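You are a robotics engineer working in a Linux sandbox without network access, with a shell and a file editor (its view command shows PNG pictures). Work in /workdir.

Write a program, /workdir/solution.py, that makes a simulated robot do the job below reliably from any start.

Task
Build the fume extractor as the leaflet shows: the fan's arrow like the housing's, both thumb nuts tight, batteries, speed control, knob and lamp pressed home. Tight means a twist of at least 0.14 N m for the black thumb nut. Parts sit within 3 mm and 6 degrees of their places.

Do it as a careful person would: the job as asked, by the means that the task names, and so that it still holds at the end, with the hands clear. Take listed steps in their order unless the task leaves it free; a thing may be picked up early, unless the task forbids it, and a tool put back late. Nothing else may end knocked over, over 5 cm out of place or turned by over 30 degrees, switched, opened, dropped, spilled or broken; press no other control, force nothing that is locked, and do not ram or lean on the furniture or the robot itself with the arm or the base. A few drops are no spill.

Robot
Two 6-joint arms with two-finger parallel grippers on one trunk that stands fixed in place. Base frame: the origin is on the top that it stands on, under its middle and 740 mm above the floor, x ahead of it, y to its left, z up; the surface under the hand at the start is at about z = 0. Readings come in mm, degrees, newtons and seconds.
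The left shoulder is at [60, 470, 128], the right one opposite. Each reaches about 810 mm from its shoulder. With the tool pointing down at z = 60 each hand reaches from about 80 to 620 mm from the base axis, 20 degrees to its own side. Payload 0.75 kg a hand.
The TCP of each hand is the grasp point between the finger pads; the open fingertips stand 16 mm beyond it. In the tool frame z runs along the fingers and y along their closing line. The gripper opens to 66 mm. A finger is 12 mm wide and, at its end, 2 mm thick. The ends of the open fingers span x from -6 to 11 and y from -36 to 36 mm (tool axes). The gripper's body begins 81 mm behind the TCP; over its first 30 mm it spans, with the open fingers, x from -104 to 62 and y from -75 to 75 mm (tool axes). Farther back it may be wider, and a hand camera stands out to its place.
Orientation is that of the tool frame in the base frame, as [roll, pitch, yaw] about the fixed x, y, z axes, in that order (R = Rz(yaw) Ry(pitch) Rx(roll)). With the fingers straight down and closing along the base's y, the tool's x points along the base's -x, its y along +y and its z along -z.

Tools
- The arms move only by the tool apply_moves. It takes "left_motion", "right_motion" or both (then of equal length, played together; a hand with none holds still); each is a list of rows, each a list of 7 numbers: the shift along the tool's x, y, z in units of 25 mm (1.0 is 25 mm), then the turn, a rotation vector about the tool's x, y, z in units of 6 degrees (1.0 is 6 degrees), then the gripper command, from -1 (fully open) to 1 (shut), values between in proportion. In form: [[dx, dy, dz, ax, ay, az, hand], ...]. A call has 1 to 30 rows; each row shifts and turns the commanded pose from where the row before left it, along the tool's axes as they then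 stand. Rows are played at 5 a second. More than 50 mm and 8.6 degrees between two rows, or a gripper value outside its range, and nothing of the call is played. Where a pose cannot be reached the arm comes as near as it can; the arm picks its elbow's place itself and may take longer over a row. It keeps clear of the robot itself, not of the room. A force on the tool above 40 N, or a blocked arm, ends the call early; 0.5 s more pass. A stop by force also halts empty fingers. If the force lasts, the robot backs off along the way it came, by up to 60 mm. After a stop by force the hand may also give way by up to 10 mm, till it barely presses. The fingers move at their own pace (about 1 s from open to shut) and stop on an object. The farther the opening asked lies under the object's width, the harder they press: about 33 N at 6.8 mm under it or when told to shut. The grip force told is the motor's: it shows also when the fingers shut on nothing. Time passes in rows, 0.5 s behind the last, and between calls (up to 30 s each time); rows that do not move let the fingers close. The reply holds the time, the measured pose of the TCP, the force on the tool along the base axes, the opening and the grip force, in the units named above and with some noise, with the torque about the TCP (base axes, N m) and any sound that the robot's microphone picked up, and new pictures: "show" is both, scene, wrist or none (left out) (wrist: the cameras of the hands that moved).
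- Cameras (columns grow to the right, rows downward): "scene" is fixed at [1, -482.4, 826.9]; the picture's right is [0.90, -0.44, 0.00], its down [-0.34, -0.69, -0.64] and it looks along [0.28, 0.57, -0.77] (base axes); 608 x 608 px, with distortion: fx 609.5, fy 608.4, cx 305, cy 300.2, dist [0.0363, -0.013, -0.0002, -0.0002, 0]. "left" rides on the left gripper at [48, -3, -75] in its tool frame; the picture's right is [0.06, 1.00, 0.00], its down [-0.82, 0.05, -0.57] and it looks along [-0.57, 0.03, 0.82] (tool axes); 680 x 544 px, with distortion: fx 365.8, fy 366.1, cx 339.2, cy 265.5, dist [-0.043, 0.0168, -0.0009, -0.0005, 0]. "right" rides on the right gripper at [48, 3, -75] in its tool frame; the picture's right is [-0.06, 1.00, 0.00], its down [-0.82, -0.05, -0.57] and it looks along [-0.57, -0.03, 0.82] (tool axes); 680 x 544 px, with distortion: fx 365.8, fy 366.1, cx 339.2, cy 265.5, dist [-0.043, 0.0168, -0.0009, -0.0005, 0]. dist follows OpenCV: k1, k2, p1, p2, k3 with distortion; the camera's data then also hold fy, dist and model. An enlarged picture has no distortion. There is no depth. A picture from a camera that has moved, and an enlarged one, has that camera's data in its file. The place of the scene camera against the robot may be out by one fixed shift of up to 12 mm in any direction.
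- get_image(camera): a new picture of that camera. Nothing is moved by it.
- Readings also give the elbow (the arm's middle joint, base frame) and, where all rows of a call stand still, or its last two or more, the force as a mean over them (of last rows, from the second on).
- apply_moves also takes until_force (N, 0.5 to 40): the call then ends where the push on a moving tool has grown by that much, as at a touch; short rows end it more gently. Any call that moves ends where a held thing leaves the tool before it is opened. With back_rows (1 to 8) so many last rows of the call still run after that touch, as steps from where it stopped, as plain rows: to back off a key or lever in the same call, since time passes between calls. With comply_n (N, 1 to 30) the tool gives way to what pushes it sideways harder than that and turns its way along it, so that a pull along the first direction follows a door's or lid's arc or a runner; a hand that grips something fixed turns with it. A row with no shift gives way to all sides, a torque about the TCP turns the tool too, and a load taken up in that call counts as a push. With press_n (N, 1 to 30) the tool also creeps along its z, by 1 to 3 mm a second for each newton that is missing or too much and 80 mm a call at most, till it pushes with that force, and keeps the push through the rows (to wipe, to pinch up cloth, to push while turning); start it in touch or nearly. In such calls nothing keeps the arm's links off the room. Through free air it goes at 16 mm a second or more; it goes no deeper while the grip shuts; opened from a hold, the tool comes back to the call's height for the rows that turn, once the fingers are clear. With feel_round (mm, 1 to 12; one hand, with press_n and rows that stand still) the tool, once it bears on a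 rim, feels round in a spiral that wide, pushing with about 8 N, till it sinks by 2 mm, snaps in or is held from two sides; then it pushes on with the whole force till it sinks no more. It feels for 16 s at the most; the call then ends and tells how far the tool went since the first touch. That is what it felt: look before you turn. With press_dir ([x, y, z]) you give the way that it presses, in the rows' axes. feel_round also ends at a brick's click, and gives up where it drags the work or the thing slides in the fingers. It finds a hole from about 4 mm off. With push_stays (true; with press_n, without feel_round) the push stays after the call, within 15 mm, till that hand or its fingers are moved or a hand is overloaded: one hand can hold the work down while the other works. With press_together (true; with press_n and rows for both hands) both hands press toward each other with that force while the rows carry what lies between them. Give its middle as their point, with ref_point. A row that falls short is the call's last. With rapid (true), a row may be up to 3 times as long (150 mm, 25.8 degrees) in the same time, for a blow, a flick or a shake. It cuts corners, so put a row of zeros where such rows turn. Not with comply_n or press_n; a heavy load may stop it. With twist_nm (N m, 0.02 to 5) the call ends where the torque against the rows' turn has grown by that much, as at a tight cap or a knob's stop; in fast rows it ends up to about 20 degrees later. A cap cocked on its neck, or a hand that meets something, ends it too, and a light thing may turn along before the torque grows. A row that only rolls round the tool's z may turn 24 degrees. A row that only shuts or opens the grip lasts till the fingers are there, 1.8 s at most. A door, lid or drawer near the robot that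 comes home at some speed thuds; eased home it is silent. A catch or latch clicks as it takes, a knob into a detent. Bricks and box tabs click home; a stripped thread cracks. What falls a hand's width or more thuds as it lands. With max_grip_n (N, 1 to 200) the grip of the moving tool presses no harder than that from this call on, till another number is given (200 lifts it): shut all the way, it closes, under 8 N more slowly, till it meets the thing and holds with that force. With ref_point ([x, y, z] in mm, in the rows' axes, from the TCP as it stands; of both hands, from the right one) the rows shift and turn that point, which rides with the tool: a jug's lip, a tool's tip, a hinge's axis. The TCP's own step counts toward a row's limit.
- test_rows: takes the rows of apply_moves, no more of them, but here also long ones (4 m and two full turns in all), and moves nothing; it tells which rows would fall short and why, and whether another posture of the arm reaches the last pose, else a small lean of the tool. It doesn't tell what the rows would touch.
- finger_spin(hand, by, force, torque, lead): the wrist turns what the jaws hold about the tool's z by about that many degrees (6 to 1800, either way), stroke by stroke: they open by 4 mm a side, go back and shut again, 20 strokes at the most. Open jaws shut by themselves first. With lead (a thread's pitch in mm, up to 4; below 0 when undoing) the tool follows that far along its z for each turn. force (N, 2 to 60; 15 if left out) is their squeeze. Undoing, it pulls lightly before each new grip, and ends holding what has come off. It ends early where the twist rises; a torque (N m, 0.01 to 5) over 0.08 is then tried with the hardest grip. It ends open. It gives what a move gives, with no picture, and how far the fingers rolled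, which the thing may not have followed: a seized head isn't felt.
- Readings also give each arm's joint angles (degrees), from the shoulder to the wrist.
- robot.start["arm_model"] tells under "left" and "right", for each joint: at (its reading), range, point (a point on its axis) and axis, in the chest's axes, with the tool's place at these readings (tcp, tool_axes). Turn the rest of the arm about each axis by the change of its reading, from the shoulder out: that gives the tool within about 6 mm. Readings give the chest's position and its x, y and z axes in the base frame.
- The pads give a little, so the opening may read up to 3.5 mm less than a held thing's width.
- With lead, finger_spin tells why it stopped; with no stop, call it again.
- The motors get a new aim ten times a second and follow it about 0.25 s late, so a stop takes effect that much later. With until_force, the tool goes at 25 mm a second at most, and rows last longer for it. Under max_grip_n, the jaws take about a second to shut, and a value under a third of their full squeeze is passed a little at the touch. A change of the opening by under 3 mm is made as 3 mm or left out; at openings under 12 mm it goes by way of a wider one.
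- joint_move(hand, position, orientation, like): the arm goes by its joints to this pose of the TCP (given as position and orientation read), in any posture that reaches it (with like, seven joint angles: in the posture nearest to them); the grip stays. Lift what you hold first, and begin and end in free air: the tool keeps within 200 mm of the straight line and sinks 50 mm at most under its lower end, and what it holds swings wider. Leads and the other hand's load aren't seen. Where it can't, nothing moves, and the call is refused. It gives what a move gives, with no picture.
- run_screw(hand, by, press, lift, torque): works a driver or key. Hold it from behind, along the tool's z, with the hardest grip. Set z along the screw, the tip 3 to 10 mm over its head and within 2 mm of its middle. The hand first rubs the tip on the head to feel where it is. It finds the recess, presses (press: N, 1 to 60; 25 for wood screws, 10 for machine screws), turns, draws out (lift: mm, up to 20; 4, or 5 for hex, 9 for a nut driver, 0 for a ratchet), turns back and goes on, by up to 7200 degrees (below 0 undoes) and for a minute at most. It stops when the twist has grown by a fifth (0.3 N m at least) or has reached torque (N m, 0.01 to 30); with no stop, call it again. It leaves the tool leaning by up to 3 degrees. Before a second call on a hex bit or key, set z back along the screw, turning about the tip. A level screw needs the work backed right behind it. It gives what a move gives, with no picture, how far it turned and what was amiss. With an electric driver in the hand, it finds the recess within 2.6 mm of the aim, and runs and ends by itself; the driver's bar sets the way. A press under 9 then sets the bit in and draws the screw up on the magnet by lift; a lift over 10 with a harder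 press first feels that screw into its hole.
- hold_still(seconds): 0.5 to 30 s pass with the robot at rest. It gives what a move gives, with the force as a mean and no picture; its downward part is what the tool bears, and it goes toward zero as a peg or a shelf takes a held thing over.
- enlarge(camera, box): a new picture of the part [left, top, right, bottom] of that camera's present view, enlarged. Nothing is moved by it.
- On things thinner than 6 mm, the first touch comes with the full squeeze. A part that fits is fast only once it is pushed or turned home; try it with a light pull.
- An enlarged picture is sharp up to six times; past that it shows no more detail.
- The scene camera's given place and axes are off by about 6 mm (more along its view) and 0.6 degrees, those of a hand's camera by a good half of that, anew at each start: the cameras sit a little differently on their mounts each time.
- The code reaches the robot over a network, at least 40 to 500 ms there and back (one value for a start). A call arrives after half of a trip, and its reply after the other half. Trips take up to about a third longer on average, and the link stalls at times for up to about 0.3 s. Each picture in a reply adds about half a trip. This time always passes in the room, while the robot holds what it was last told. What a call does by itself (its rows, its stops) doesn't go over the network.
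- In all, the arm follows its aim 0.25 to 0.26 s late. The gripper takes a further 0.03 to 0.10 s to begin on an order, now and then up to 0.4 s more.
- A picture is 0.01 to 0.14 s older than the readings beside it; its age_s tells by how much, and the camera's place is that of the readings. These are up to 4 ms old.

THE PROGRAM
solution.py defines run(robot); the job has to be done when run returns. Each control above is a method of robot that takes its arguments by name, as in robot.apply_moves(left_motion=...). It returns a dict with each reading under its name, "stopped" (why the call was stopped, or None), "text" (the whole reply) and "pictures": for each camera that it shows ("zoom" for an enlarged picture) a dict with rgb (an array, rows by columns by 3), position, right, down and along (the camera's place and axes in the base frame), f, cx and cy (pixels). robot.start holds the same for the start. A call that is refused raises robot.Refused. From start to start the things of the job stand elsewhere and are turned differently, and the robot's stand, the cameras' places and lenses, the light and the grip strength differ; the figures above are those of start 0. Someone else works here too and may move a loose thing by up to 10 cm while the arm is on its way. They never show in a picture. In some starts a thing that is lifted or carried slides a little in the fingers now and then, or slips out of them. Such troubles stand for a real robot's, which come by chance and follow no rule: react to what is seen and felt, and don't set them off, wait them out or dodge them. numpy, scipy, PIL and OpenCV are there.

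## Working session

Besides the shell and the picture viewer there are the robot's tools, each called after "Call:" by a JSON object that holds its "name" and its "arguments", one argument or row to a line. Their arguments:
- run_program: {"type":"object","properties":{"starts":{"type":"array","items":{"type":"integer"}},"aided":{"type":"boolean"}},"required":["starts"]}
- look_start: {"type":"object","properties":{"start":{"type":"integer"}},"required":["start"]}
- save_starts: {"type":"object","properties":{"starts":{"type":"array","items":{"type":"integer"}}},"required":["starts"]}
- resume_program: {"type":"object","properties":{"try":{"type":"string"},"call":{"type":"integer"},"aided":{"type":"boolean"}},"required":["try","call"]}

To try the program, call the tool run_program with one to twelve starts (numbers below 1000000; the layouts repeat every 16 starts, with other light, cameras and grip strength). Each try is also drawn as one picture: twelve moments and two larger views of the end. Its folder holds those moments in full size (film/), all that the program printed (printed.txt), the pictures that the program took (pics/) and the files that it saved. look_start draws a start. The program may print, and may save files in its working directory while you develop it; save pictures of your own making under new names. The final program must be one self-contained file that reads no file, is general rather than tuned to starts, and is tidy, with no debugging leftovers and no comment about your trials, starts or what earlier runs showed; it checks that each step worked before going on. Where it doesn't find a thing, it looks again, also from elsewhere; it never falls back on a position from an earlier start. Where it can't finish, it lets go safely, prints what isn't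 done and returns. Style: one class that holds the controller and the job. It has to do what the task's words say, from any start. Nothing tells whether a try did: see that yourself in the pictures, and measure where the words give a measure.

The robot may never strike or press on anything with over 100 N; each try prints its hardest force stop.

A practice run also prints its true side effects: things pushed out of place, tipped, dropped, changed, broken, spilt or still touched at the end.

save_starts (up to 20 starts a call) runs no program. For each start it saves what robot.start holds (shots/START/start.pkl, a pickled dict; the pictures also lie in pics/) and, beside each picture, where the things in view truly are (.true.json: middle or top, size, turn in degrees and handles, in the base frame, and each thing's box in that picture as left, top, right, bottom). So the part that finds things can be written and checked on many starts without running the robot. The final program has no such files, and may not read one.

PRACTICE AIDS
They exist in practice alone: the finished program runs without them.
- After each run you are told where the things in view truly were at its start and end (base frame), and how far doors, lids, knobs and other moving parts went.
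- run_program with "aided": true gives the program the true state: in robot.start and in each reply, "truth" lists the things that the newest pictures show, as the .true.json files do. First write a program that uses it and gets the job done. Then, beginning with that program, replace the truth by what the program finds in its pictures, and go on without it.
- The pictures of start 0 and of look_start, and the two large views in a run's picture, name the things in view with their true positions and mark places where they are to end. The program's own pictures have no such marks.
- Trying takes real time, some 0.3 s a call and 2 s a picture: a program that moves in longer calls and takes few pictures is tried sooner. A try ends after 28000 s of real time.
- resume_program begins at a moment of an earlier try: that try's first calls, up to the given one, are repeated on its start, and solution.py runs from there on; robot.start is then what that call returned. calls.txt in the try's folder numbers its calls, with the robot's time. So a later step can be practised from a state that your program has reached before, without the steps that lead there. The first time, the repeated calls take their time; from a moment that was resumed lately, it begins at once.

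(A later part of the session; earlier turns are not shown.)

```bash
cd /workdir && cat src/00* 2>/dev/null; cat src/50_arm.py src/55_room.py src/60_motion.py
```

```text
# ---------------------------------------------------------------- the arm
# Joint vectors have six angles. At zero the arm points straight up; poses are given from the shoulder.

ELBOW, FOREARM, HAND = np.array([59.5, 0.0, 300.0]), 300.0, 199.7
LOWEST, HIGHEST = np.array([-120.0, -85, 18, -150, 18, -169]), np.array([120.0, 66, 165, 150, 122, 169])


def about(axis, angles):
    """Rotations about the x, y or z axis (0, 1 or 2) for an array of angles."""
    result = np.zeros(np.shape(angles) + (3, 3))
    a, b = (axis + 1) % 3, (axis + 2) % 3
    result[..., axis, axis] = 1
    result[..., a, a] = result[..., b, b] = np.cos(angles * RAD)
    result[..., b, a] = np.sin(angles * RAD)
    result[..., a, b] = -result[..., b, a]
    return result


def links(q):
    """The places of the elbow and the wrist, and the tool's pose."""
    upper = about(2, q[..., 0]) @ about(1, q[..., 1])
    lower = upper @ about(1, q[..., 2])
    elbow = upper @ ELBOW
    wrist = elbow + FOREARM * lower[..., 2]
    tool = np.zeros(q.shape[:-1] + (4, 4))
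    tool[..., :3, :3] = lower @ about(2, q[..., 3]) @ about(1, q[..., 4]) @ about(2, q[..., 5])
    tool[..., :3, 3], tool[..., 3, 3] = wrist + HAND * tool[..., :3, 2], 1
    return elbow, wrist, tool


def forward(q):
    return links(np.asarray(q, float))[2]


def backward(tool):
    """The joints for tool poses, with the elbow up; out of reach, the arm is stretched toward them."""
    wrist = tool[..., :3, 3] - HAND * tool[..., :3, 2]
    upper, slant = np.linalg.norm(ELBOW), np.arctan2(ELBOW[0], ELBOW[2])
    bend = np.arccos(np.clip(((wrist ** 2).sum(-1) - upper ** 2 - FOREARM ** 2) / (2 * upper * FOREARM), -1, 1))
    lean = (np.arctan2(np.hypot(wrist[..., 0], wrist[..., 1]), wrist[..., 2])
            - np.arctan2(FOREARM * np.sin(bend), upper + FOREARM * np.cos(bend)))
    heading = np.arctan2(wrist[..., 1], wrist[..., 0])
    rest = np.swapaxes(about(2, heading / RAD) @ about(1, (lean + bend) / RAD), -1, -2) @ tool[..., :3, :3]
    return np.stack([heading, lean - slant, bend + slant, np.arctan2(rest[..., 1, 2], rest[..., 0, 2]),
                     np.arccos(np.clip(rest[..., 2, 2], -1, 1)), np.arctan2(rest[..., 2, 1], -rest[..., 2, 0])],
                    -1) / RAD


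def leeway(q):
    """How many degrees the tightest joint has left. The upper arm may not lean far back over the table's ends."""
    aside = ELBOW[2] * np.minimum(np.sin(q[..., 1] * RAD), 0) * np.sin(q[..., 0] * RAD)
    return np.minimum(np.minimum(q - LOWEST, HIGHEST - q).min(-1), (90 - np.abs(aside)) / 3)


def differences(a, b, pivots):
    """The steps that nudge each of the poses b onto the poses a."""
    change = a @ np.linalg.inv(b)
    shifts = np.einsum("nij,nj->ni", change[:, :3, :3], pivots) + change[:, :3, 3] - pivots
    return np.c_[shifts, Rotation.from_matrix(change[:, :3, :3]).as_rotvec() / RAD]


def jacobian(shoulder, q, pivot):
    """The nudge of the tool about a pivot for one degree of each joint."""
    tools = shoulder @ forward(q + 0.01 * np.eye(6))
    return differences(tools, (shoulder @ forward(q))[None], np.tile(pivot, (6, 1))).T / 0.01


def rows_between(tools, grip):
    """The rows for apply_moves that lead from each tool pose to the next; long steps are divided."""
    gaps = differences(tools[1:], tools[:-1], tools[:-1, :3, 3])
    counts = 1 + np.linalg.norm(gaps.reshape(-1, 2, 3), axis=2) // [49.5, 8.5]
    tools = np.array([nudged(tool, gap * share) for tool, gap, count in zip(tools, gaps, counts.max(1))
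                      for share in np.arange(count) / count] + [tools[-1]])
    steps = np.linalg.inv(tools[:-1]) @ tools[1:]
    turns = Rotation.from_matrix(steps[:, :3, :3]).as_rotvec() / RAD
    return np.c_[steps[:, :3, 3] / 25, turns / 6, np.full(len(steps), grip)].round(7).tolist()


def paced(path, speed, turning=7.5):
    """Points along a dense joint path, one for each row, at up to speed mm a row and easing in and out."""
    tools = forward(path)
    steps = differences(tools[1:], tools[:-1], tools[:-1, :3, 3])
    need = np.maximum(np.linalg.norm(steps[:, :3], axis=1) / speed, np.linalg.norm(steps[:, 3:], axis=1) / turning)
    need = np.r_[0, np.cumsum(np.maximum(need, np.abs(np.diff(path, axis=0)).max(1) / 9) + 1e-9)]
    count = int(np.ceil(need[-1] + 1.4)) if need[-1] > 1 else 1
    rates = np.minimum(1, np.minimum(np.arange(count) + 1, 0.8 * (count - np.arange(count)) - 0.3) / 1.6)
    marks = np.cumsum(rates) / rates.sum() * need[-1]
    return np.stack([np.interp(marks, need, path[:, joint]) for joint in range(6)], 1)


# A calibration holds nudges of the shoulder and of the camera's mount, and for each joint the error of its
# reading: a fixed part, a part that follows the load, and the play in the way that it last turned.
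CALIBRATION_SPREAD = np.array([[20, 20, 0.6, 0.1, 0.1, 1], [2.5, 2.5, 2.5, 0.35, 0.35, 0.35], [1, 1, 1, 3, 1.5, 3],
                               [0.01, 0.4, 0.4, 0.4, 0.4, 0.01], [0.05, 0.05, 0.05, 0.2, 0.2, 0.1]])
SLACK_SPREAD = np.array([0.04, 0.05, 0.06, 0.12, 0.1, 0.1])


def loads(q):
    """For each joint, a figure for the weight that it bears, about zero in the middle of the work area."""
    elbow, wrist, tool = links(q)
    forearm = (wrist - elbow) / FOREARM
    hang = np.cross(Z, tool[..., :3, 2])
    out = np.hypot(forearm[..., 0], forearm[..., 1])
    return np.stack([0 * out, np.hypot(wrist[..., 0], wrist[..., 1]) / 300 - 1.3, out - 0.9,
                     (hang * forearm).sum(-1), (hang * unit(np.cross(forearm, tool[..., :3, 2]))).sum(-1), 0 * out], -1)


def reading_error(calibration, q, way):
    return calibration[2] + calibration[3] * loads(q) + calibration[4] * way


def camera_poses(arm, calibration, q, way):
    return (nudged(arm.rough_shoulder, calibration[0]) @ forward(q + reading_error(calibration, q, way))
            @ nudged(arm.rough_mount, calibration[1]))


def calibrate(arm):
    """Fits an arm's calibration to all its sightings of the site; what the last one leaves over is slack."""
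    q, way, cameras, pivots, whiteners = (np.array([getattr(s, key) for s in arm.sightings])
                                          for key in ("q", "way", "camera", "pivot", "whitener"))

    def misses(calibration):
        steps = differences(cameras, camera_poses(arm, calibration, q, way), pivots)
        return np.einsum("nij,nj->ni", whiteners, steps)

    values = arm.calibration / CALIBRATION_SPREAD
    for _ in range(3):
        now = misses(values * CALIBRATION_SPREAD)
        trust = 1 / np.sqrt(1 + (now ** 2).sum(1, keepdims=True) / 40)
        slopes = np.stack([((now - misses((values + step) * CALIBRATION_SPREAD)) * trust).ravel() / 1e-3
                           for step in 1e-3 * np.eye(values.size).reshape(-1, *values.shape)], 1)
        values = values + np.linalg.solve(slopes.T @ slopes + np.eye(values.size),
                                          slopes.T @ (now * trust).ravel() - values.ravel()).reshape(values.shape)
    arm.calibration = values * CALIBRATION_SPREAD
    arm.shoulder = nudged(arm.rough_shoulder, arm.calibration[0])
    arm.mount = nudged(arm.rough_mount, arm.calibration[1])
    last = arm.sightings[-1]
    arm.slack = SLACK_SPREAD ** 2 * ((last.whitener @ last.jacobian).T @ misses(arm.calibration)[-1])


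# ---------------------------------------------------------------- room to move

MAP_ORIGIN, MAP_SIZE = np.array([-560.0, -720.0]), np.array([960, 1440])
MARGINS, HEADROOM = (1, 2, 6, 12), np.array([0.5, 2.0, 4.0, 10.0])


def height_maps(pieces):
    """The heights of the pieces on a grid of 1 mm, widened by each of the margins. Walls are kept farther off
    at work than on the way, so that there is always a way out."""
    heights = np.zeros(MAP_SIZE[::-1], np.float32)
    for piece in sorted(pieces, key=lambda p: p.corners[:, 2].max()):
        outline = np.round(hull(piece.corners[:, :2] - MAP_ORIGIN) * 16).astype(np.int32)
        cv2.fillConvexPoly(heights, outline, float(piece.corners[:, 2].max()), shift=4)
    walls = heights * (heights > 400)

    def widened(layer, by):
        return cv2.dilate(layer, cv2.getStructuringElement(cv2.MORPH_ELLIPSE, (2 * by + 1,) * 2))
    return np.stack([np.maximum(widened(heights - walls, m), widened(walls, 10 * (m < 12))) for m in MARGINS])


def heights_at(maps, classes, points):
    cells = np.clip(np.round(points[..., :2] - MAP_ORIGIN), 0, MAP_SIZE - 1).astype(np.int32)
    return maps[classes, cells[..., 1], cells[..., 0]]


def clearance(maps, tools, points, classes):
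    """For each tool pose, how far the lowest of the points that ride with it stays above its margin."""
    result = np.zeros(len(tools))
    for start in range(0, len(tools), 2000):
        some = tools[start:start + 2000].astype(np.float32)
        placed = np.swapaxes(some[:, :3, :3] @ points.T.astype(np.float32) + some[:, :3, 3:], 1, 2)
        result[start:start + 2000] = (placed[..., 2] - heights_at(maps, classes, placed) - HEADROOM[classes]).min(1)
    return result


def raised(q, by, count=8):
    """A path that lifts the tool: straight up where the arm reaches, else from the shoulder."""
    path = backward(np.array([shifted(forward(q), Z * height) for height in np.linspace(0, by, count)]))
    if leeway(path).min() >= min(0, leeway(q) - 1e-6):
        return path
    return np.linspace(q, q - np.eye(6)[1] * by / np.linalg.norm(forward(q)[:2, 3]) / RAD, count)


def spiral(attempt):
    """The small sideways offset for an attempt at a seat; the first two have none."""
    return turn(Z * 137.5 * attempt) @ X * 0.5 * np.sqrt(max(attempt - 1, 0))


# ---------------------------------------------------------------- the controller and the job

OPEN, MOVE_COST = 66.0, 40.0
# A joint stops short of its aim by a sag and, in the way that it turns, by its friction; both grow with its load.
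LAG = np.array([[0, -0.9, -0.45, 0, -0.04, 0], [0.31, 0.55, 0.38, 0.13, 0.1, 0.3]]).T
LAG_PER_LOAD = np.array([[0, -0.93, -0.6, -0.48, -0.28, 0], [0, 0.43, 0, 0, 0, 0]]).T
LAG_SCATTER = np.array([0.09, 0.11, 0.18, 0.1, 0.18, 0.17])
STIFFNESS = np.array([50.0, 200, 200, 55, 100, 15])
STROKE, TURNING_GRIP, TWIST, NUT_GRIP = 108.0, 26.0, 0.17, np.array([3.5, 0.0, 15.5])
PARK = np.array([0.0, -38, 118, 0, 100, 0])
WORK_AREA = np.array([(x, y, 15.0) for x in range(-300, 191, 25) for y in range(-410, 411, 25)])
UNSEEN = box(-330, 200, -420, 420, 0, 105, "black")


class Trouble(Exception):
    """A step did not go as planned."""


class Lost(Trouble):
    """A part is not where it was taken to be."""

    def __init__(self, text, part):
        super().__init__(text)
        self.part = part


class Builder:
    """Builds the fume extractor. All poses are in the site frame, as the hands' cameras measure it."""

    def __init__(self, robot):
        self.robot = robot
        self.random = np.random.default_rng(0)
        self.arms = [self.make_arm(side, robot.start) for side in ("left", "right")]
        self.parts, self.furniture, self.heard = [], [], []
        self.housing, self.site = np.eye(4), site_shape(np.eye(4))
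        self.ground, self.cached_maps = None, (None, None)
        self.take(robot.start)

    # ------------------------------------------------------------ readings

    @staticmethod
    def measured(side, reply):
        return pose(reply[side + "_position"],
                    Rotation.from_euler("xyz", reply[side + "_orientation"], degrees=True).as_matrix())

    def make_arm(self, side, start):
        base = pose(np.add(start["chest position"], start["arm_model"][side]["point"][1]))
        lens = make_view(start["pictures"][side])
        mount = inverse(self.measured(side, start)) @ lens.at
        return Record(side=side, base=base, rough_shoulder=base, shoulder=base, rough_mount=mount, mount=mount,
                      calibration=np.zeros_like(CALIBRATION_SPREAD), sightings=[], slack=np.zeros(6), way=np.zeros(6),
                      aim=None, opening=OPEN, held=None, lag=LAG.copy(), lens=lens,
                      doubt=np.tile(np.diag([0.12, 0.08]) ** 2, (6, 1, 1)))

    def take(self, reply):
        for arm in self.arms:
            arm.read = backward(inverse(arm.base) @ self.measured(arm.side, reply))
            arm.width, arm.force = reply[arm.side + "_gripper_width"], np.array(reply[arm.side + "_force"])
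        self.heard += [line for line in reply["text"].splitlines() if line.startswith("heard")]
        return reply

    @staticmethod
    def joints(arm):
        return arm.read + reading_error(arm.calibration, arm.read, arm.way) + arm.slack

    def tool(self, arm):
        return arm.shoulder @ forward(self.joints(arm))

    @staticmethod
    def joints_for(arm, tools):
        return backward(inverse(arm.shoulder) @ tools)

    # ------------------------------------------------------------ moving

    def regain_aim(self, arm):
        """Rows count from the commanded pose; where that is not known, this sets it to where the arm is."""
        if arm.aim is None:
            arm.aim = arm.read + self.lag(arm, arm.read, 0)
            tool = arm.base @ forward(arm.aim)
            angles = Rotation.from_matrix(tool[:3, :3]).as_euler("xyz", degrees=True)
            self.take(self.robot.joint_move(hand=arm.side, position=tool[:3, 3].tolist(), orientation=angles.tolist(),
                                            like=self.reply_angles(arm)))

    @staticmethod
    def reply_angles(arm):
        signs = [-1, 1, 1, -1, 1, -1] if arm.side == "left" else 1
        return np.insert(arm.read * signs, 2, 0).tolist()

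    def send(self, arm, aims, **options):
        """Plays one row for each set of joint aims."""
        self.regain_aim(arm)
        rows = rows_between(forward(np.vstack([arm.aim, aims])), 1 - 2 * arm.opening / OPEN)
        for start in range(0, len(rows), 30):
            reply = self.take(self.robot.apply_moves(**{arm.side + "_motion": rows[start:start + 30]}, **options))
            if reply["stopped"]:
                break
        arm.aim = None if reply["stopped"] or "press_n" in options else aims[-1]
        if arm.held and (arm.width < max(arm.held.width - 5, 1.5) or "left the tool" in (reply["stopped"] or "")):
            part = self.give_up_load(arm)
            raise Lost(f"the {part.kind.name} slipped out of the fingers", part)
        return reply

    def give_up_load(self, arm):
        part = arm.held.part
        part.pose, arm.held = self.tool(arm) @ arm.held.in_hand, None
        return part

    @staticmethod
    def lag(arm, q, push):
        sag, friction = (arm.lag + LAG_PER_LOAD * loads(q)[:, None]).T
        return sag + push * np.maximum(friction, 0.06)

    def follow(self, arm, path, still=1, learn=True, press=None, **options):
        """Leads the joints along a path, with each motor's aim set ahead by its lag. Press is a wrench for the
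        tool to exert at each point of the path."""
        self.regain_aim(arm)
        start = anchor = self.joints(arm)
        push, aims = np.zeros(6), []
        for i, q in enumerate(path):
            moving = np.abs(q - anchor) > 0.015
            push, anchor = np.where(moving, np.sign(q - anchor), push), np.where(moving, q, anchor)
            arm.way = np.where(push != 0, push, arm.way)
            aims.append(q - reading_error(arm.calibration, q, arm.way) - arm.slack + self.lag(arm, q, push))
            if press is not None:
                slopes = jacobian(arm.shoulder, q, carry(arm.shoulder @ forward(q), PAD))
                aims[-1] += (press[i] * np.repeat([1e-3 / RAD, 1], 3)) @ slopes / STIFFNESS / RAD
        reply = self.send(arm, np.array(aims + aims[-1:] * still), **options)
        if learn and press is None and not reply["stopped"]:
            self.learn_lag(arm, push, np.abs(path[-1] - start))
        return reply

    def learn_lag(self, arm, push, travel):
        """A Kalman filter tracks each joint's sag and friction."""
        drift = min(0.1, 0.012 + 0.002 * travel[:5].sum())
        surprise = np.clip(arm.aim - arm.read - self.lag(arm, arm.read, push), -0.5, 0.5)
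        for joint in range(6):
            doubt = arm.doubt[joint] + np.diag([drift, 0.4 * drift]) ** 2
            if push[joint]:
                effect = np.array([1.0, push[joint]])
                gain = doubt @ effect / (effect @ doubt @ effect + LAG_SCATTER[joint] ** 2)
                arm.lag[joint] += gain * surprise[joint]
                doubt = doubt - np.outer(gain, effect @ doubt)
            arm.doubt[joint] = doubt
        arm.lag = np.clip(arm.lag, LAG - [0.8, 0.25], LAG + [0.8, 0.4])

    def glide(self, arm, goal, speed=20.0, start=None, **options):
        """Moves the tool along a straight line."""
        start = self.tool(arm) if start is None else start
        step = difference(goal, start)
        path = self.joints_for(arm, np.array([nudged(start, step * share) for share in np.linspace(0, 1, 25)]))
        if leeway(path).min() < -5:
            raise Trouble("a straight move is out of reach")
        return self.follow(arm, paced(path, speed), **options)

    def settle(self, arm, goal, point=None, within=0.5, tries=5):
        """Corrects the tool's pose till a point that rides with it is within so many mm of its place."""
        point = goal[:3, 3] if point is None else point
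        for attempt in range(tries + 1):
            miss = difference(self.tool(arm), goal, point)
            size = np.linalg.norm(miss * [1, 1, 0.5, 0.8, 0.8, 0.5])
            if size < within or attempt == tries:
                return size
            self.glide(arm, goal, 10.0, still=0)

    def set_opening(self, arm, opening, **options):
        self.regain_aim(arm)
        arm.opening = float(np.clip(opening, 0, OPEN))
        return self.send(arm, arm.aim[None], **options)

    def maps(self, without=None, seats=()):
        """Height maps of all that stands on the table but for one part, and of what is to be in some seats."""
        things = [(part.kind, part.pose) for part in self.parts if part is not without and part.pose is not None]
        things += [(kind, self.housing @ pose(place)) for kind, place in seats]
        key = [len(self.furniture), self.housing.round(1).tobytes()] + [where.round(2).tobytes() for _, where in things]
        if key != self.cached_maps[0]:
            pieces = [moved(piece, where) for kind, where in things for piece in kind.form.pieces]
            self.cached_maps = (key, height_maps([*self.site.pieces, *self.furniture, *pieces]))
        return self.cached_maps[1]

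    def headroom(self, arm, path):
        """For each set of joints, how far the gripper and its load stay above the widest margin."""
        points = gripper_points(round(max(arm.width, arm.opening)))[0]
        if arm.held:
            points = np.vstack([points, carry(arm.held.in_hand, arm.held.part.kind.form.points[::5])])
        return clearance(self.maps(), arm.shoulder @ forward(path), points, np.full(len(points), 3))

    def route(self, arm, start, goal):
        """A free way between two sets of joints: up as far as needed and across, by a detour if need be; and down."""
        def free(*stops):
            path = np.vstack([np.linspace(a, b, 12 + int(np.abs(a - b).max() / 2)) for a, b in zip(stops, stops[1:])])
            return path if self.headroom(arm, path).min() >= 0 else None

        ups, downs = ([path for path in (raised(q, by) for by in (0, 15, 30, 50, 75, 105, 140, 190, 250))
                       if leeway(path[-1]) > -6 and self.headroom(arm, path[-1:])[0] >= 0] for q in (start, goal))
        pairs = sorted(itertools.product(range(len(ups)), range(len(downs))), key=lambda p: sum(p) + max(p) / 9)
        middle = (start + goal) / 2
        detours = self.random.uniform([middle[0] - 35, -15, 45, -35, 65, -100],
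                                      [middle[0] + 35, 30, 105, 35, 110, 100], (60, 6))
        detours = sorted(detours[(self.headroom(arm, detours) > 10) & (leeway(detours) > 0)],
                         key=lambda q: np.linalg.norm(q - middle))
        for via in [[]] + [[q] for q in detours]:
            for i, j in pairs[::-len(pairs) // 5] if via and pairs else pairs:
                across = free(ups[i][-1], *via, downs[j][-1])
                if across is not None:
                    return np.vstack([ups[i], across]), downs[j][::-1]
        raise Trouble("there is no free way for the arm")

    def travel(self, arm, goal, speed=44.0):
        self.regain_aim(arm)
        start = self.joints(arm)
        if np.abs(goal - start).max() > 25:
            arm.slack = np.zeros(6)
        for path, pace in zip(self.route(arm, start, goal), (speed, 18.0)):
            if np.abs(path[-1] - path[0]).max() > 0.01 and self.follow(arm, paced(path, pace))["stopped"]:
                raise Trouble("the arm was stopped on its way")

    def parked(self, arm):
        return np.abs(self.joints(arm) - PARK)[:3].max() < 8

    def use(self, arm):
        """Makes room for an arm by parking the other one."""
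        for other in self.arms:
            if other is not arm and not self.parked(other):
                self.travel(other, PARK)
        return arm
```

```bash
cd /workdir && cat src/70_looking.py src/75_inventory.py src/80_planning.py
```

```text
    # ------------------------------------------------------------ looking

    def bodies(self, without=None):
        return [(self.site, np.eye(4)), (TABLE, np.eye(4))] + [
            (part.kind.form, part.pose) for part in self.parts if part is not without and part.pose is not None]

    def look(self, arm):
        """Takes a picture with a hand's camera, finds the camera's pose from the site and learns from that."""
        self.regain_aim(arm)
        view = make_view(self.send(arm, arm.aim[None], show="wrist")["pictures"][arm.side])
        tool, others = self.tool(arm), self.bodies()[1:]
        view.at, pivot = tool @ arm.mount, tool[:3, 3]
        self.block(view, arm, tool)
        rough = len(arm.sightings) < 3
        result = fit([view], self.site, np.eye(4), [1.5, 1.5, 1.5, 0.3, 0.3, 0.3], others, pivot=pivot)
        if rough or result.score < 0.5 and result.count > 150:
            sought = seek_site(view, self.site, others, pivot)
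            result = sought if sought.score > max(result.score + 0.15 * (not rough), 0.55) else result
        view.score, view.sighted = result.score, result.score > (0.55 if rough else 0.42) and result.count > 40
        if view.sighted:
            view.at = inverse(result.pose) @ view.at
            slopes = jacobian(arm.shoulder, self.joints(arm), pivot)
            trust = min(1, 100 / result.count) * min(1, result.score / 0.65) ** 4
            spread = (np.linalg.inv(trust * result.information + 1e-3 * np.eye(6))
                      + slopes @ np.diag(SLACK_SPREAD ** 2) @ slopes.T)
            arm.sightings.append(Record(q=arm.read, way=arm.way, camera=view.at, pivot=pivot, jacobian=slopes,
                                        whitener=np.linalg.inv(np.linalg.cholesky(spread))))
            calibrate(arm)
        view.tool = view.at @ inverse(arm.mount)
        self.block(view, arm, view.tool)
        if view.sighted and not rough:
            self.track_housing(view)
        del view.blockers[1:]
        return view

    @staticmethod
    def block(view, arm, tool):
        view.blockers = [(finger_shape(arm.held.width if arm.held else arm.width), tool)]
        view.blockers += [(arm.held.part.kind.form, tool @ arm.held.in_hand)] if arm.held else []

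    def track_housing(self, view):
        """Follows the housing, which has some play between its stops, together with what is fitted to it."""
        others, best = [(BENCH, np.eye(4))] + self.bodies()[1:], None
        for yaw in (0, -1.2, 1.2):
            result = fit([view], HOUSING, nudged(self.housing, yaw * np.r_[0, 0, 0, Z]), [0.3, 0.3, 0.01, 0.01, 0.01, 0.3],
                         others)
            best = result if best is None or result.score > best.score + 0.06 else best
            if best.score > 0.65 or best.count < 40:
                break
        if best.score > 0.5 and best.count > 40:
            found = pose(best.pose[:3, 3] * [1, 1, 0], turn(turn_vector(best.pose) * Z))
            for part in self.parts:
                part.pose = found @ inverse(self.housing) @ part.pose if part.fitted else part.pose
            self.housing, self.site = found, site_shape(found)

    def outlooks(self, arm, target=None, distance=(230, 340), slant=(0, 28), count=1500):
        """Random joint sets from which a hand's camera looks down at a target, or anywhere at the work area."""
        draw = self.random.uniform
        targets = np.c_[draw(-280, 160, count), draw(-400, 400, count), np.zeros(count)] if target is None else target
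        looking = about(2, draw(0, 360, count)) @ about(1, 180 - np.sqrt(draw(*np.square(slant), count)))
        tools = np.tile(np.eye(4), (count, 1, 1))
        tools[:, :3, :3] = looking @ about(2, draw(0, 360, count)) @ about(1, np.full(count, 14.0))
        tools[:, :3, 3] = (targets - looking[..., 2] * draw(*distance, count)[:, None]
                           - tools[:, :3, :3] @ arm.mount[:3, 3])
        q = self.joints_for(arm, tools)
        q = q[(leeway(q) > 4) & (np.abs(q[:, 3]) < 70)]
        q = q[self.headroom(arm, q) > (12 if len(arm.sightings) > 2 else 35)]
        return q[clearance(self.maps(), arm.shoulder @ forward(q), *gripper_points(OPEN)) > 0]

    def effort(self, arm, q):
        """About how many seconds it takes to get to each set of joints."""
        return (np.abs(q - self.joints(arm)) / [25, 25, 30, 38, 38, 38]).max(-1)

    def look_at(self, target, unlike=(), part=None, arms=None, **limits):
        """Looks at a place from nearby, with nothing in between, and from another side than earlier views did."""
        choices = []
        for arm in arms or self.arms:
            options = self.outlooks(arm, target, **limits)
            cameras = arm.shoulder @ forward(options) @ arm.mount
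            rays = cameras[:, :3, 3] - target
            novelty = np.min([np.linalg.norm(unit(rays) - unit(view.at[:3, 3] - target), axis=1)
                              + 0.2 * np.linalg.norm(cameras[:, :3, 0] - view.at[:3, 0], axis=1) for view in unlike]
                             + [np.full(len(options), 0.9)], 0)
            hidden = sum(cast(self.bodies(part), target + 0.5 * corner, rays)[0] < 1
                         for corner in circle(part.kind.radius, 4, count=5)) if part else 0
            costs = self.effort(arm, options) - 10 * novelty + 4 * hidden + 5 * self.parked(arm)
            choices += [(costs.min(), arm, options[costs.argmin()])] if len(options) else []
        if not choices:
            raise Trouble("a place can't be looked at")
        _, arm, q = min(choices, key=lambda choice: choice[0])
        arm.opening = OPEN
        self.travel(self.use(arm), q)
        return self.look(arm)

    def in_sight(self, view):
        rays = WORK_AREA - view.at[:3, 3]
        seen = (np.linalg.norm(rays, axis=1) < 430) & (unit(rays)[:, 2] < -0.7)
        seen[seen] = unhidden(view, WORK_AREA[seen], self.bodies(), 25)
        return seen

    def scan(self, arm, need, count):
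        """Looks from where most of the work area that needs a look is in sight; returns the views."""
        views, fingers = [], finger_shape(OPEN + 6)
        with self.keeping_high():
            for _ in range(count):
                arm.opening = OPEN
                options = self.outlooks(arm, count=700)[:90]
                gains = np.array([need @ self.in_sight(Record(**{**vars(arm.lens), "at": tool @ arm.mount,
                                                                 "blockers": [(fingers, tool)]}))
                                  for tool in arm.shoulder @ forward(options)])
                if gains.max(initial=0) < 14:
                    break
                self.travel(self.use(arm), options[(gains / (6 + self.effort(arm, options))).argmax()])
                views.append(self.look(arm))
                need[self.in_sight(views[-1])] *= 0.25
        return views

    @contextlib.contextmanager
    def keeping_high(self):
        """Keeps the hands above anything that may stand in the work area unseen."""
        self.furniture.append(UNSEEN)
        try:
            yield
        finally:
            self.furniture.pop()

    def survey(self):
        """Finds the site, calibrates both arms on it and returns views of the whole work area."""
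        site = rough_site(make_view(self.robot.start["pictures"]["scene"]))
        for arm in self.arms:
            arm.shoulder = arm.rough_shoulder = inverse(site) @ arm.base
        stands = [(inverse(site)[:3, 3], 60, 700)] + [(arm.shoulder[:3, 3], 110, 190) for arm in self.arms]
        self.furniture = [lathe([(radius, 0), (radius, top)], "black", *place[:2]) for place, radius, top in stands]
        self.furniture += [box(205 + 15 * i, 400, -330, 330, 0, 30 * (i + 1), "white") for i in range(10)]
        self.furniture += [box(-100, 200, -640, BOARD.y0 - 30, 0, 90, "blue")]
        self.furniture += [box(-560, 400, y + 118 * np.sign(y), 720 * np.sign(y), 0, 900, "white")
                           for y in (arm.shoulder[1, 3] for arm in self.arms)]
        free = heights_at(height_maps(self.furniture), 1, SEARCH_GRID) == 0
        self.ground = np.where(free, ground_level(SEARCH_GRID), np.nan)
        need, views = np.ones(len(WORK_AREA)), []
        for arm in self.arms[::-1]:
            first = []
            while len(arm.sightings) < 3:
                if len(first) > 9:
                    raise Trouble("the housing was not found")
                with self.keeping_high():
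                    first.append(self.look_at(np.array([-30.0, 0, 30]), first, arms=[arm], distance=(280, 380),
                                              slant=(0, 40)))
                need[self.in_sight(first[-1])] *= 0.4 if first[-1].sighted else 1
            views += [view for view in first if view.sighted] + self.scan(arm, need, 7)
        return views

    # ------------------------------------------------------------ keeping track of the parts

    def inventory(self, views):
        """Finds the parts: first those that stand in the holders, then the loose ones."""
        self.parts = [Record(kind=kind, pose=None, fitted=False, origin=None) for kind, _ in STEPS]
        for kind, (x, y, _) in zip((FAN, CARBON, PLEATED, FLEECE, GRILLE, GRILLE), HOLDERS):
            next(part for part in self.parts if part.kind is kind and part.pose is None).pose = pose((x, y, HOLDER_FLOOR))
        for part in [part for part in self.parts if part.pose is not None]:
            self.find_at(views, part, part.pose)
        order = [LID, PLEATED, CARBON, BATTERY, LAMP, KNOB, FAN, FLEECE, CONTROL, GRILLE, NUT]
        for part in sorted(self.parts, key=lambda part: order.index(part.kind)):
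            if part.pose is None:
                self.find_in(views, part, [self.ground], 0.5)

    def find_in(self, views, part, floors, certain=1.0):
        """Searches views for a part; a find that is not certain has to be borne out by a closer look."""
        others = self.bodies(part)
        results = [result for floor in floors for result in search(views, part.kind, others, floor)]
        for result in sorted(results, key=lambda result: -result.quality)[:3]:
            part.pose = result.pose
            with contextlib.suppress(Trouble):
                if (result.quality > certain and (part.kind is not NUT or part.pose[2, 2] > 0.99)
                        or result.quality > 0.15 and self.examine(part)):
                    return True
        part.pose = None
        return False

    def relocate(self, views, part):
        """Measures a loose part's pose from views of about where it is; tells whether it is there."""
        kind, others = part.kind, self.bodies(part)
        place, starts = carry(part.pose, kind.middle), [part.pose]
        level = max(carry(part.pose, kind.form.corners)[:, 2].min(), 0)
        for view in views:
            view.novel = ~explained(view, others)
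            starts += guesses(view, kind, place, level if level > BOARD.top + 5 else None, 2)
        result = max((locate(views, kind, start, others, (12, 6, 3)) for start in starts), key=lambda r: r.quality)
        found = result.quality > 0.42 or result.belief > 0.62
        if found:
            part.pose = nearest_twin(kind, result.pose, part.pose, kind.lookalikes)
        return found

    def examine(self, part):
        place, views = carry(part.pose, part.kind.middle), []
        for _ in range(2):
            views.append(self.look_at(place, views, part, distance=np.add((130, 200), part.kind.radius), slant=(0, 35)))
        return self.relocate(views, part)

    def recover(self, part, seat):
        """Looks for a part around the place where it was last known, then farther and farther from there."""
        place = np.zeros(3) if part.pose is None else carry(part.pose, part.kind.middle)
        hints = [where for where in (seat, shifted(seat, 5 * Z), part.origin) if where is not None]
        part.pose, views = None, []
        tops = heights_at(self.maps(), 3 * (part.kind.radius > 50), SEARCH_GRID)
        floors = [self.ground, np.where(tops > self.ground + 4, tops, np.nan)]
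        for radius in (110, 110, 250, 900, 900):
            need = 1.0 * (np.linalg.norm((WORK_AREA - place)[:, :2], axis=1) < radius)
            for arm in sorted(self.arms, key=lambda arm: np.linalg.norm(arm.shoulder[:3, 3] - place)):
                fresh = self.scan(arm, need, 3 if radius < 200 else 6)
                views = views[-12:] + fresh
                if fresh and (any(self.find_at(views, part, hint) for hint in hints) or self.find_in(views, part, floors)):
                    return
        raise Trouble(f"the {part.kind.name} can't be found")

    def find_at(self, views, part, where):
        """Tells whether views show a part at a pose that it is likely to have."""
        others = self.bodies(part)
        views = views_of(views, part.kind, carry(where, part.kind.middle) + 0.3 * part.kind.size * Z, others, 3)
        result = judged(views, part.kind, where, others, [1, 1, 1, 1, 1, 1], (4, 3)) if len(views) > 1 else None
        part.pose = result.pose if result and (result.quality > 0.3 or result.belief > 0.55) else None
        return part.pose is not None

    def read_arrow(self, part, views=()):
        """Makes sure which way round the fan lies, from its arrow and the label on its hub."""
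        place, others, views = carry(part.pose, part.kind.middle), self.bodies(part), list(views)
        for _ in range(6):
            if views:
                part.pose, lead = arrow_turn(views, part.kind, part.pose, others)
                if lead > 40:
                    return
            views.append(self.look_at(place, views, part, distance=(170, 260), slant=(20, 55)))
        raise Lost("the fan's arrow can't be seen", part)

    # ------------------------------------------------------------ planning

    def seat(self, step):
        return self.housing @ pose(STEPS[step][1])

    def awkwardness(self, arm, tools, openings, maps, rise=30.0):
        """A cost for each tool pose: infinite if the arm can't get there or the gripper has no room."""
        low, high = self.joints_for(arm, tools), self.joints_for(arm, shifted(tools, Z * rise))
        spare = np.where(np.abs(high - low).max(1) < 70, np.minimum(leeway(low), leeway(high)), -1)
        room = np.full(len(tools), -1.0)
        for opening in set(openings):
            some = (openings == opening) & (spare > 1)
            room[some] = sum(share * clearance(maps, tools[some], *gripper_points(opening + more)).clip(-99, 6)
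                             for more, share in ((0, 0.75), (9, 0.02)))
        cost = (3 * (np.arccos(-tools[:, 2, 2].clip(-1, 1)) / (30 * RAD)) ** 2 + 40 / np.maximum(spare, 1)
                + 12 / (1 + np.maximum(room, 0)) + (low[:, 3] / 45) ** 2 + (low[:, 5] / 110) ** 2)
        return np.where(room > 0, cost, np.inf)

    def easiest(self, paths, opening, maps):
        """Of some paths of the tool, the easiest one with the arm for it; None if there is none."""
        tools = paths.reshape(-1, 4, 4)
        costs = np.array([
            self.awkwardness(arm, tools, np.full(len(tools), opening), maps).reshape(paths.shape[:2]).max(1)
            + np.where(np.ptp(self.joints_for(arm, paths)[..., 5], axis=1) < 180, 0, np.inf) for arm in self.arms])
        side, path = np.unravel_index(costs.argmin(), costs.shape)
        return Record(arm=self.arms[side], tools=paths[path], cost=costs.min()) if np.isfinite(costs.min()) else None

    def grasps_at(self, arm, kind, where, maps, seating=False, wanted=True):
        """For each grasp of a part at a pose: its cost (infinite if it can't be done) and the tool's pose."""
        costs, best = np.full(len(kind.tools), np.inf), np.zeros((len(kind.tools), 4, 4))
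        lies = where @ kind.twins
        up = np.einsum("tj,gjk->tgk", lies[:, 2, :3], kind.tools[:, :3, :3])
        twin, grasp = np.nonzero((np.abs(up[..., 1]) < 0.42) & (up[..., 2] < -np.cos(66 * RAD)) & wanted)
        tools = lies[twin] @ kind.tools[grasp]
        cost = kind.costs[grasp] + 60 * np.abs(tools[:, 2, 1]) + self.awkwardness(
            arm, tools, kind.widths[grasp] + (4 if seating else 7), maps, kind.entry + 3 if seating else 30)
        for i in np.argsort(-cost):
            costs[grasp[i]], best[grasp[i]] = cost[i], tools[i]
        return costs, best

    @staticmethod
    def free_spots(kind, maps, count=14):
        """Places on flat ground with room for a part, spread over the work area."""
        grid = np.stack(np.meshgrid(np.arange(-300.0, 150, 5), np.arange(-400.0, 400, 5)), -1)
        flat = (np.abs(heights_at(maps, 1, grid) - ground_level(grid)) < 1) & (
            np.abs(inside_board(grid[..., 0], grid[..., 1])) > 5)
        room = ndimage.distance_transform_edt(flat) * 5 - kind.radius
        worth = np.where(room > 4, np.minimum(room, 35) - np.abs(grid[..., 1]) / 20, -np.inf)
        spots = []
        while len(spots) < count and worth.max() > -np.inf:
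            spots.append(grid.reshape(-1, 2)[worth.argmax()])
            worth[np.linalg.norm(grid - spots[-1], axis=-1) < 70] = -np.inf
        return spots

    def plan(self, part, step, whim=0.0, aside=False):
        """The first move of the easiest way to get a part to the seat of a step, directly or by setting it down
        between. A move aside always sets it down. Whim varies the choice after a failure."""
        kind, seat = part.kind, self.seat(step)
        now, later = self.maps(part), self.maps(part, STEPS[:step] if aside else ())
        poses = [part.pose, seat]
        tables = [[self.grasps_at(arm, kind, part.pose, now) for arm in self.arms],
                  [self.grasps_at(arm, kind, seat, later, True) for arm in self.arms]]
        bias = whim * self.random.random((len(self.arms), len(kind.tools)))
        costs = np.array([[cost for cost, _ in row] for row in tables]) + bias
        if np.isfinite(costs[0].min()) and (aside or (costs[0] + costs[1]).min() > MOVE_COST + 25):
            rests = [spin @ rest for rest in kind.rests[:kind.stands]
                     for spin in spins(360 if kind.round and abs(rest[2, 2]) > 0.99 else 30)]
            poses += [set_down(kind, rest, spot) for spot in self.free_spots(kind, later) for rest in rests]
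            wanted = (kind.costs == 0) | (costs[0].min(0) < costs[0].min() + 6) | np.isfinite(costs[1]).any(0)
            tables += [[self.grasps_at(arm, kind, where, later, wanted=wanted) for arm in self.arms]
                       for where in poses[2:]]
            costs = np.array([[cost for cost, _ in row] for row in tables]) + bias
        rest_of_way = np.where(np.arange(len(poses)) == 1, 0, np.inf)
        for _ in range(4):
            onward = (costs + rest_of_way[:, None, None])[1:]
            totals = costs + onward.min(0) + MOVE_COST
            rest_of_way[2:] = totals[2:].min((1, 2))
        onward[0] += np.inf if aside else 0
        totals = costs[0] + onward.min(0)
        if not np.isfinite(totals.min()):
            return None
        side, grasp = np.unravel_index(totals.argmin(), totals.shape)
        target = 1 + onward[:, side, grasp].argmin()
        pick, place = (tables[i][side][1][grasp] for i in (0, target))
        return Record(cost=totals.min(), arm=self.arms[side], part=part, width=kind.widths[grasp], pick=pick,
                      seating=target == 1, goal=place @ inverse(pick) @ part.pose)

    def within_grasp(self, kind, where, maps):
        return min(self.grasps_at(arm, kind, where, maps)[0].min() for arm in self.arms) < 30
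```

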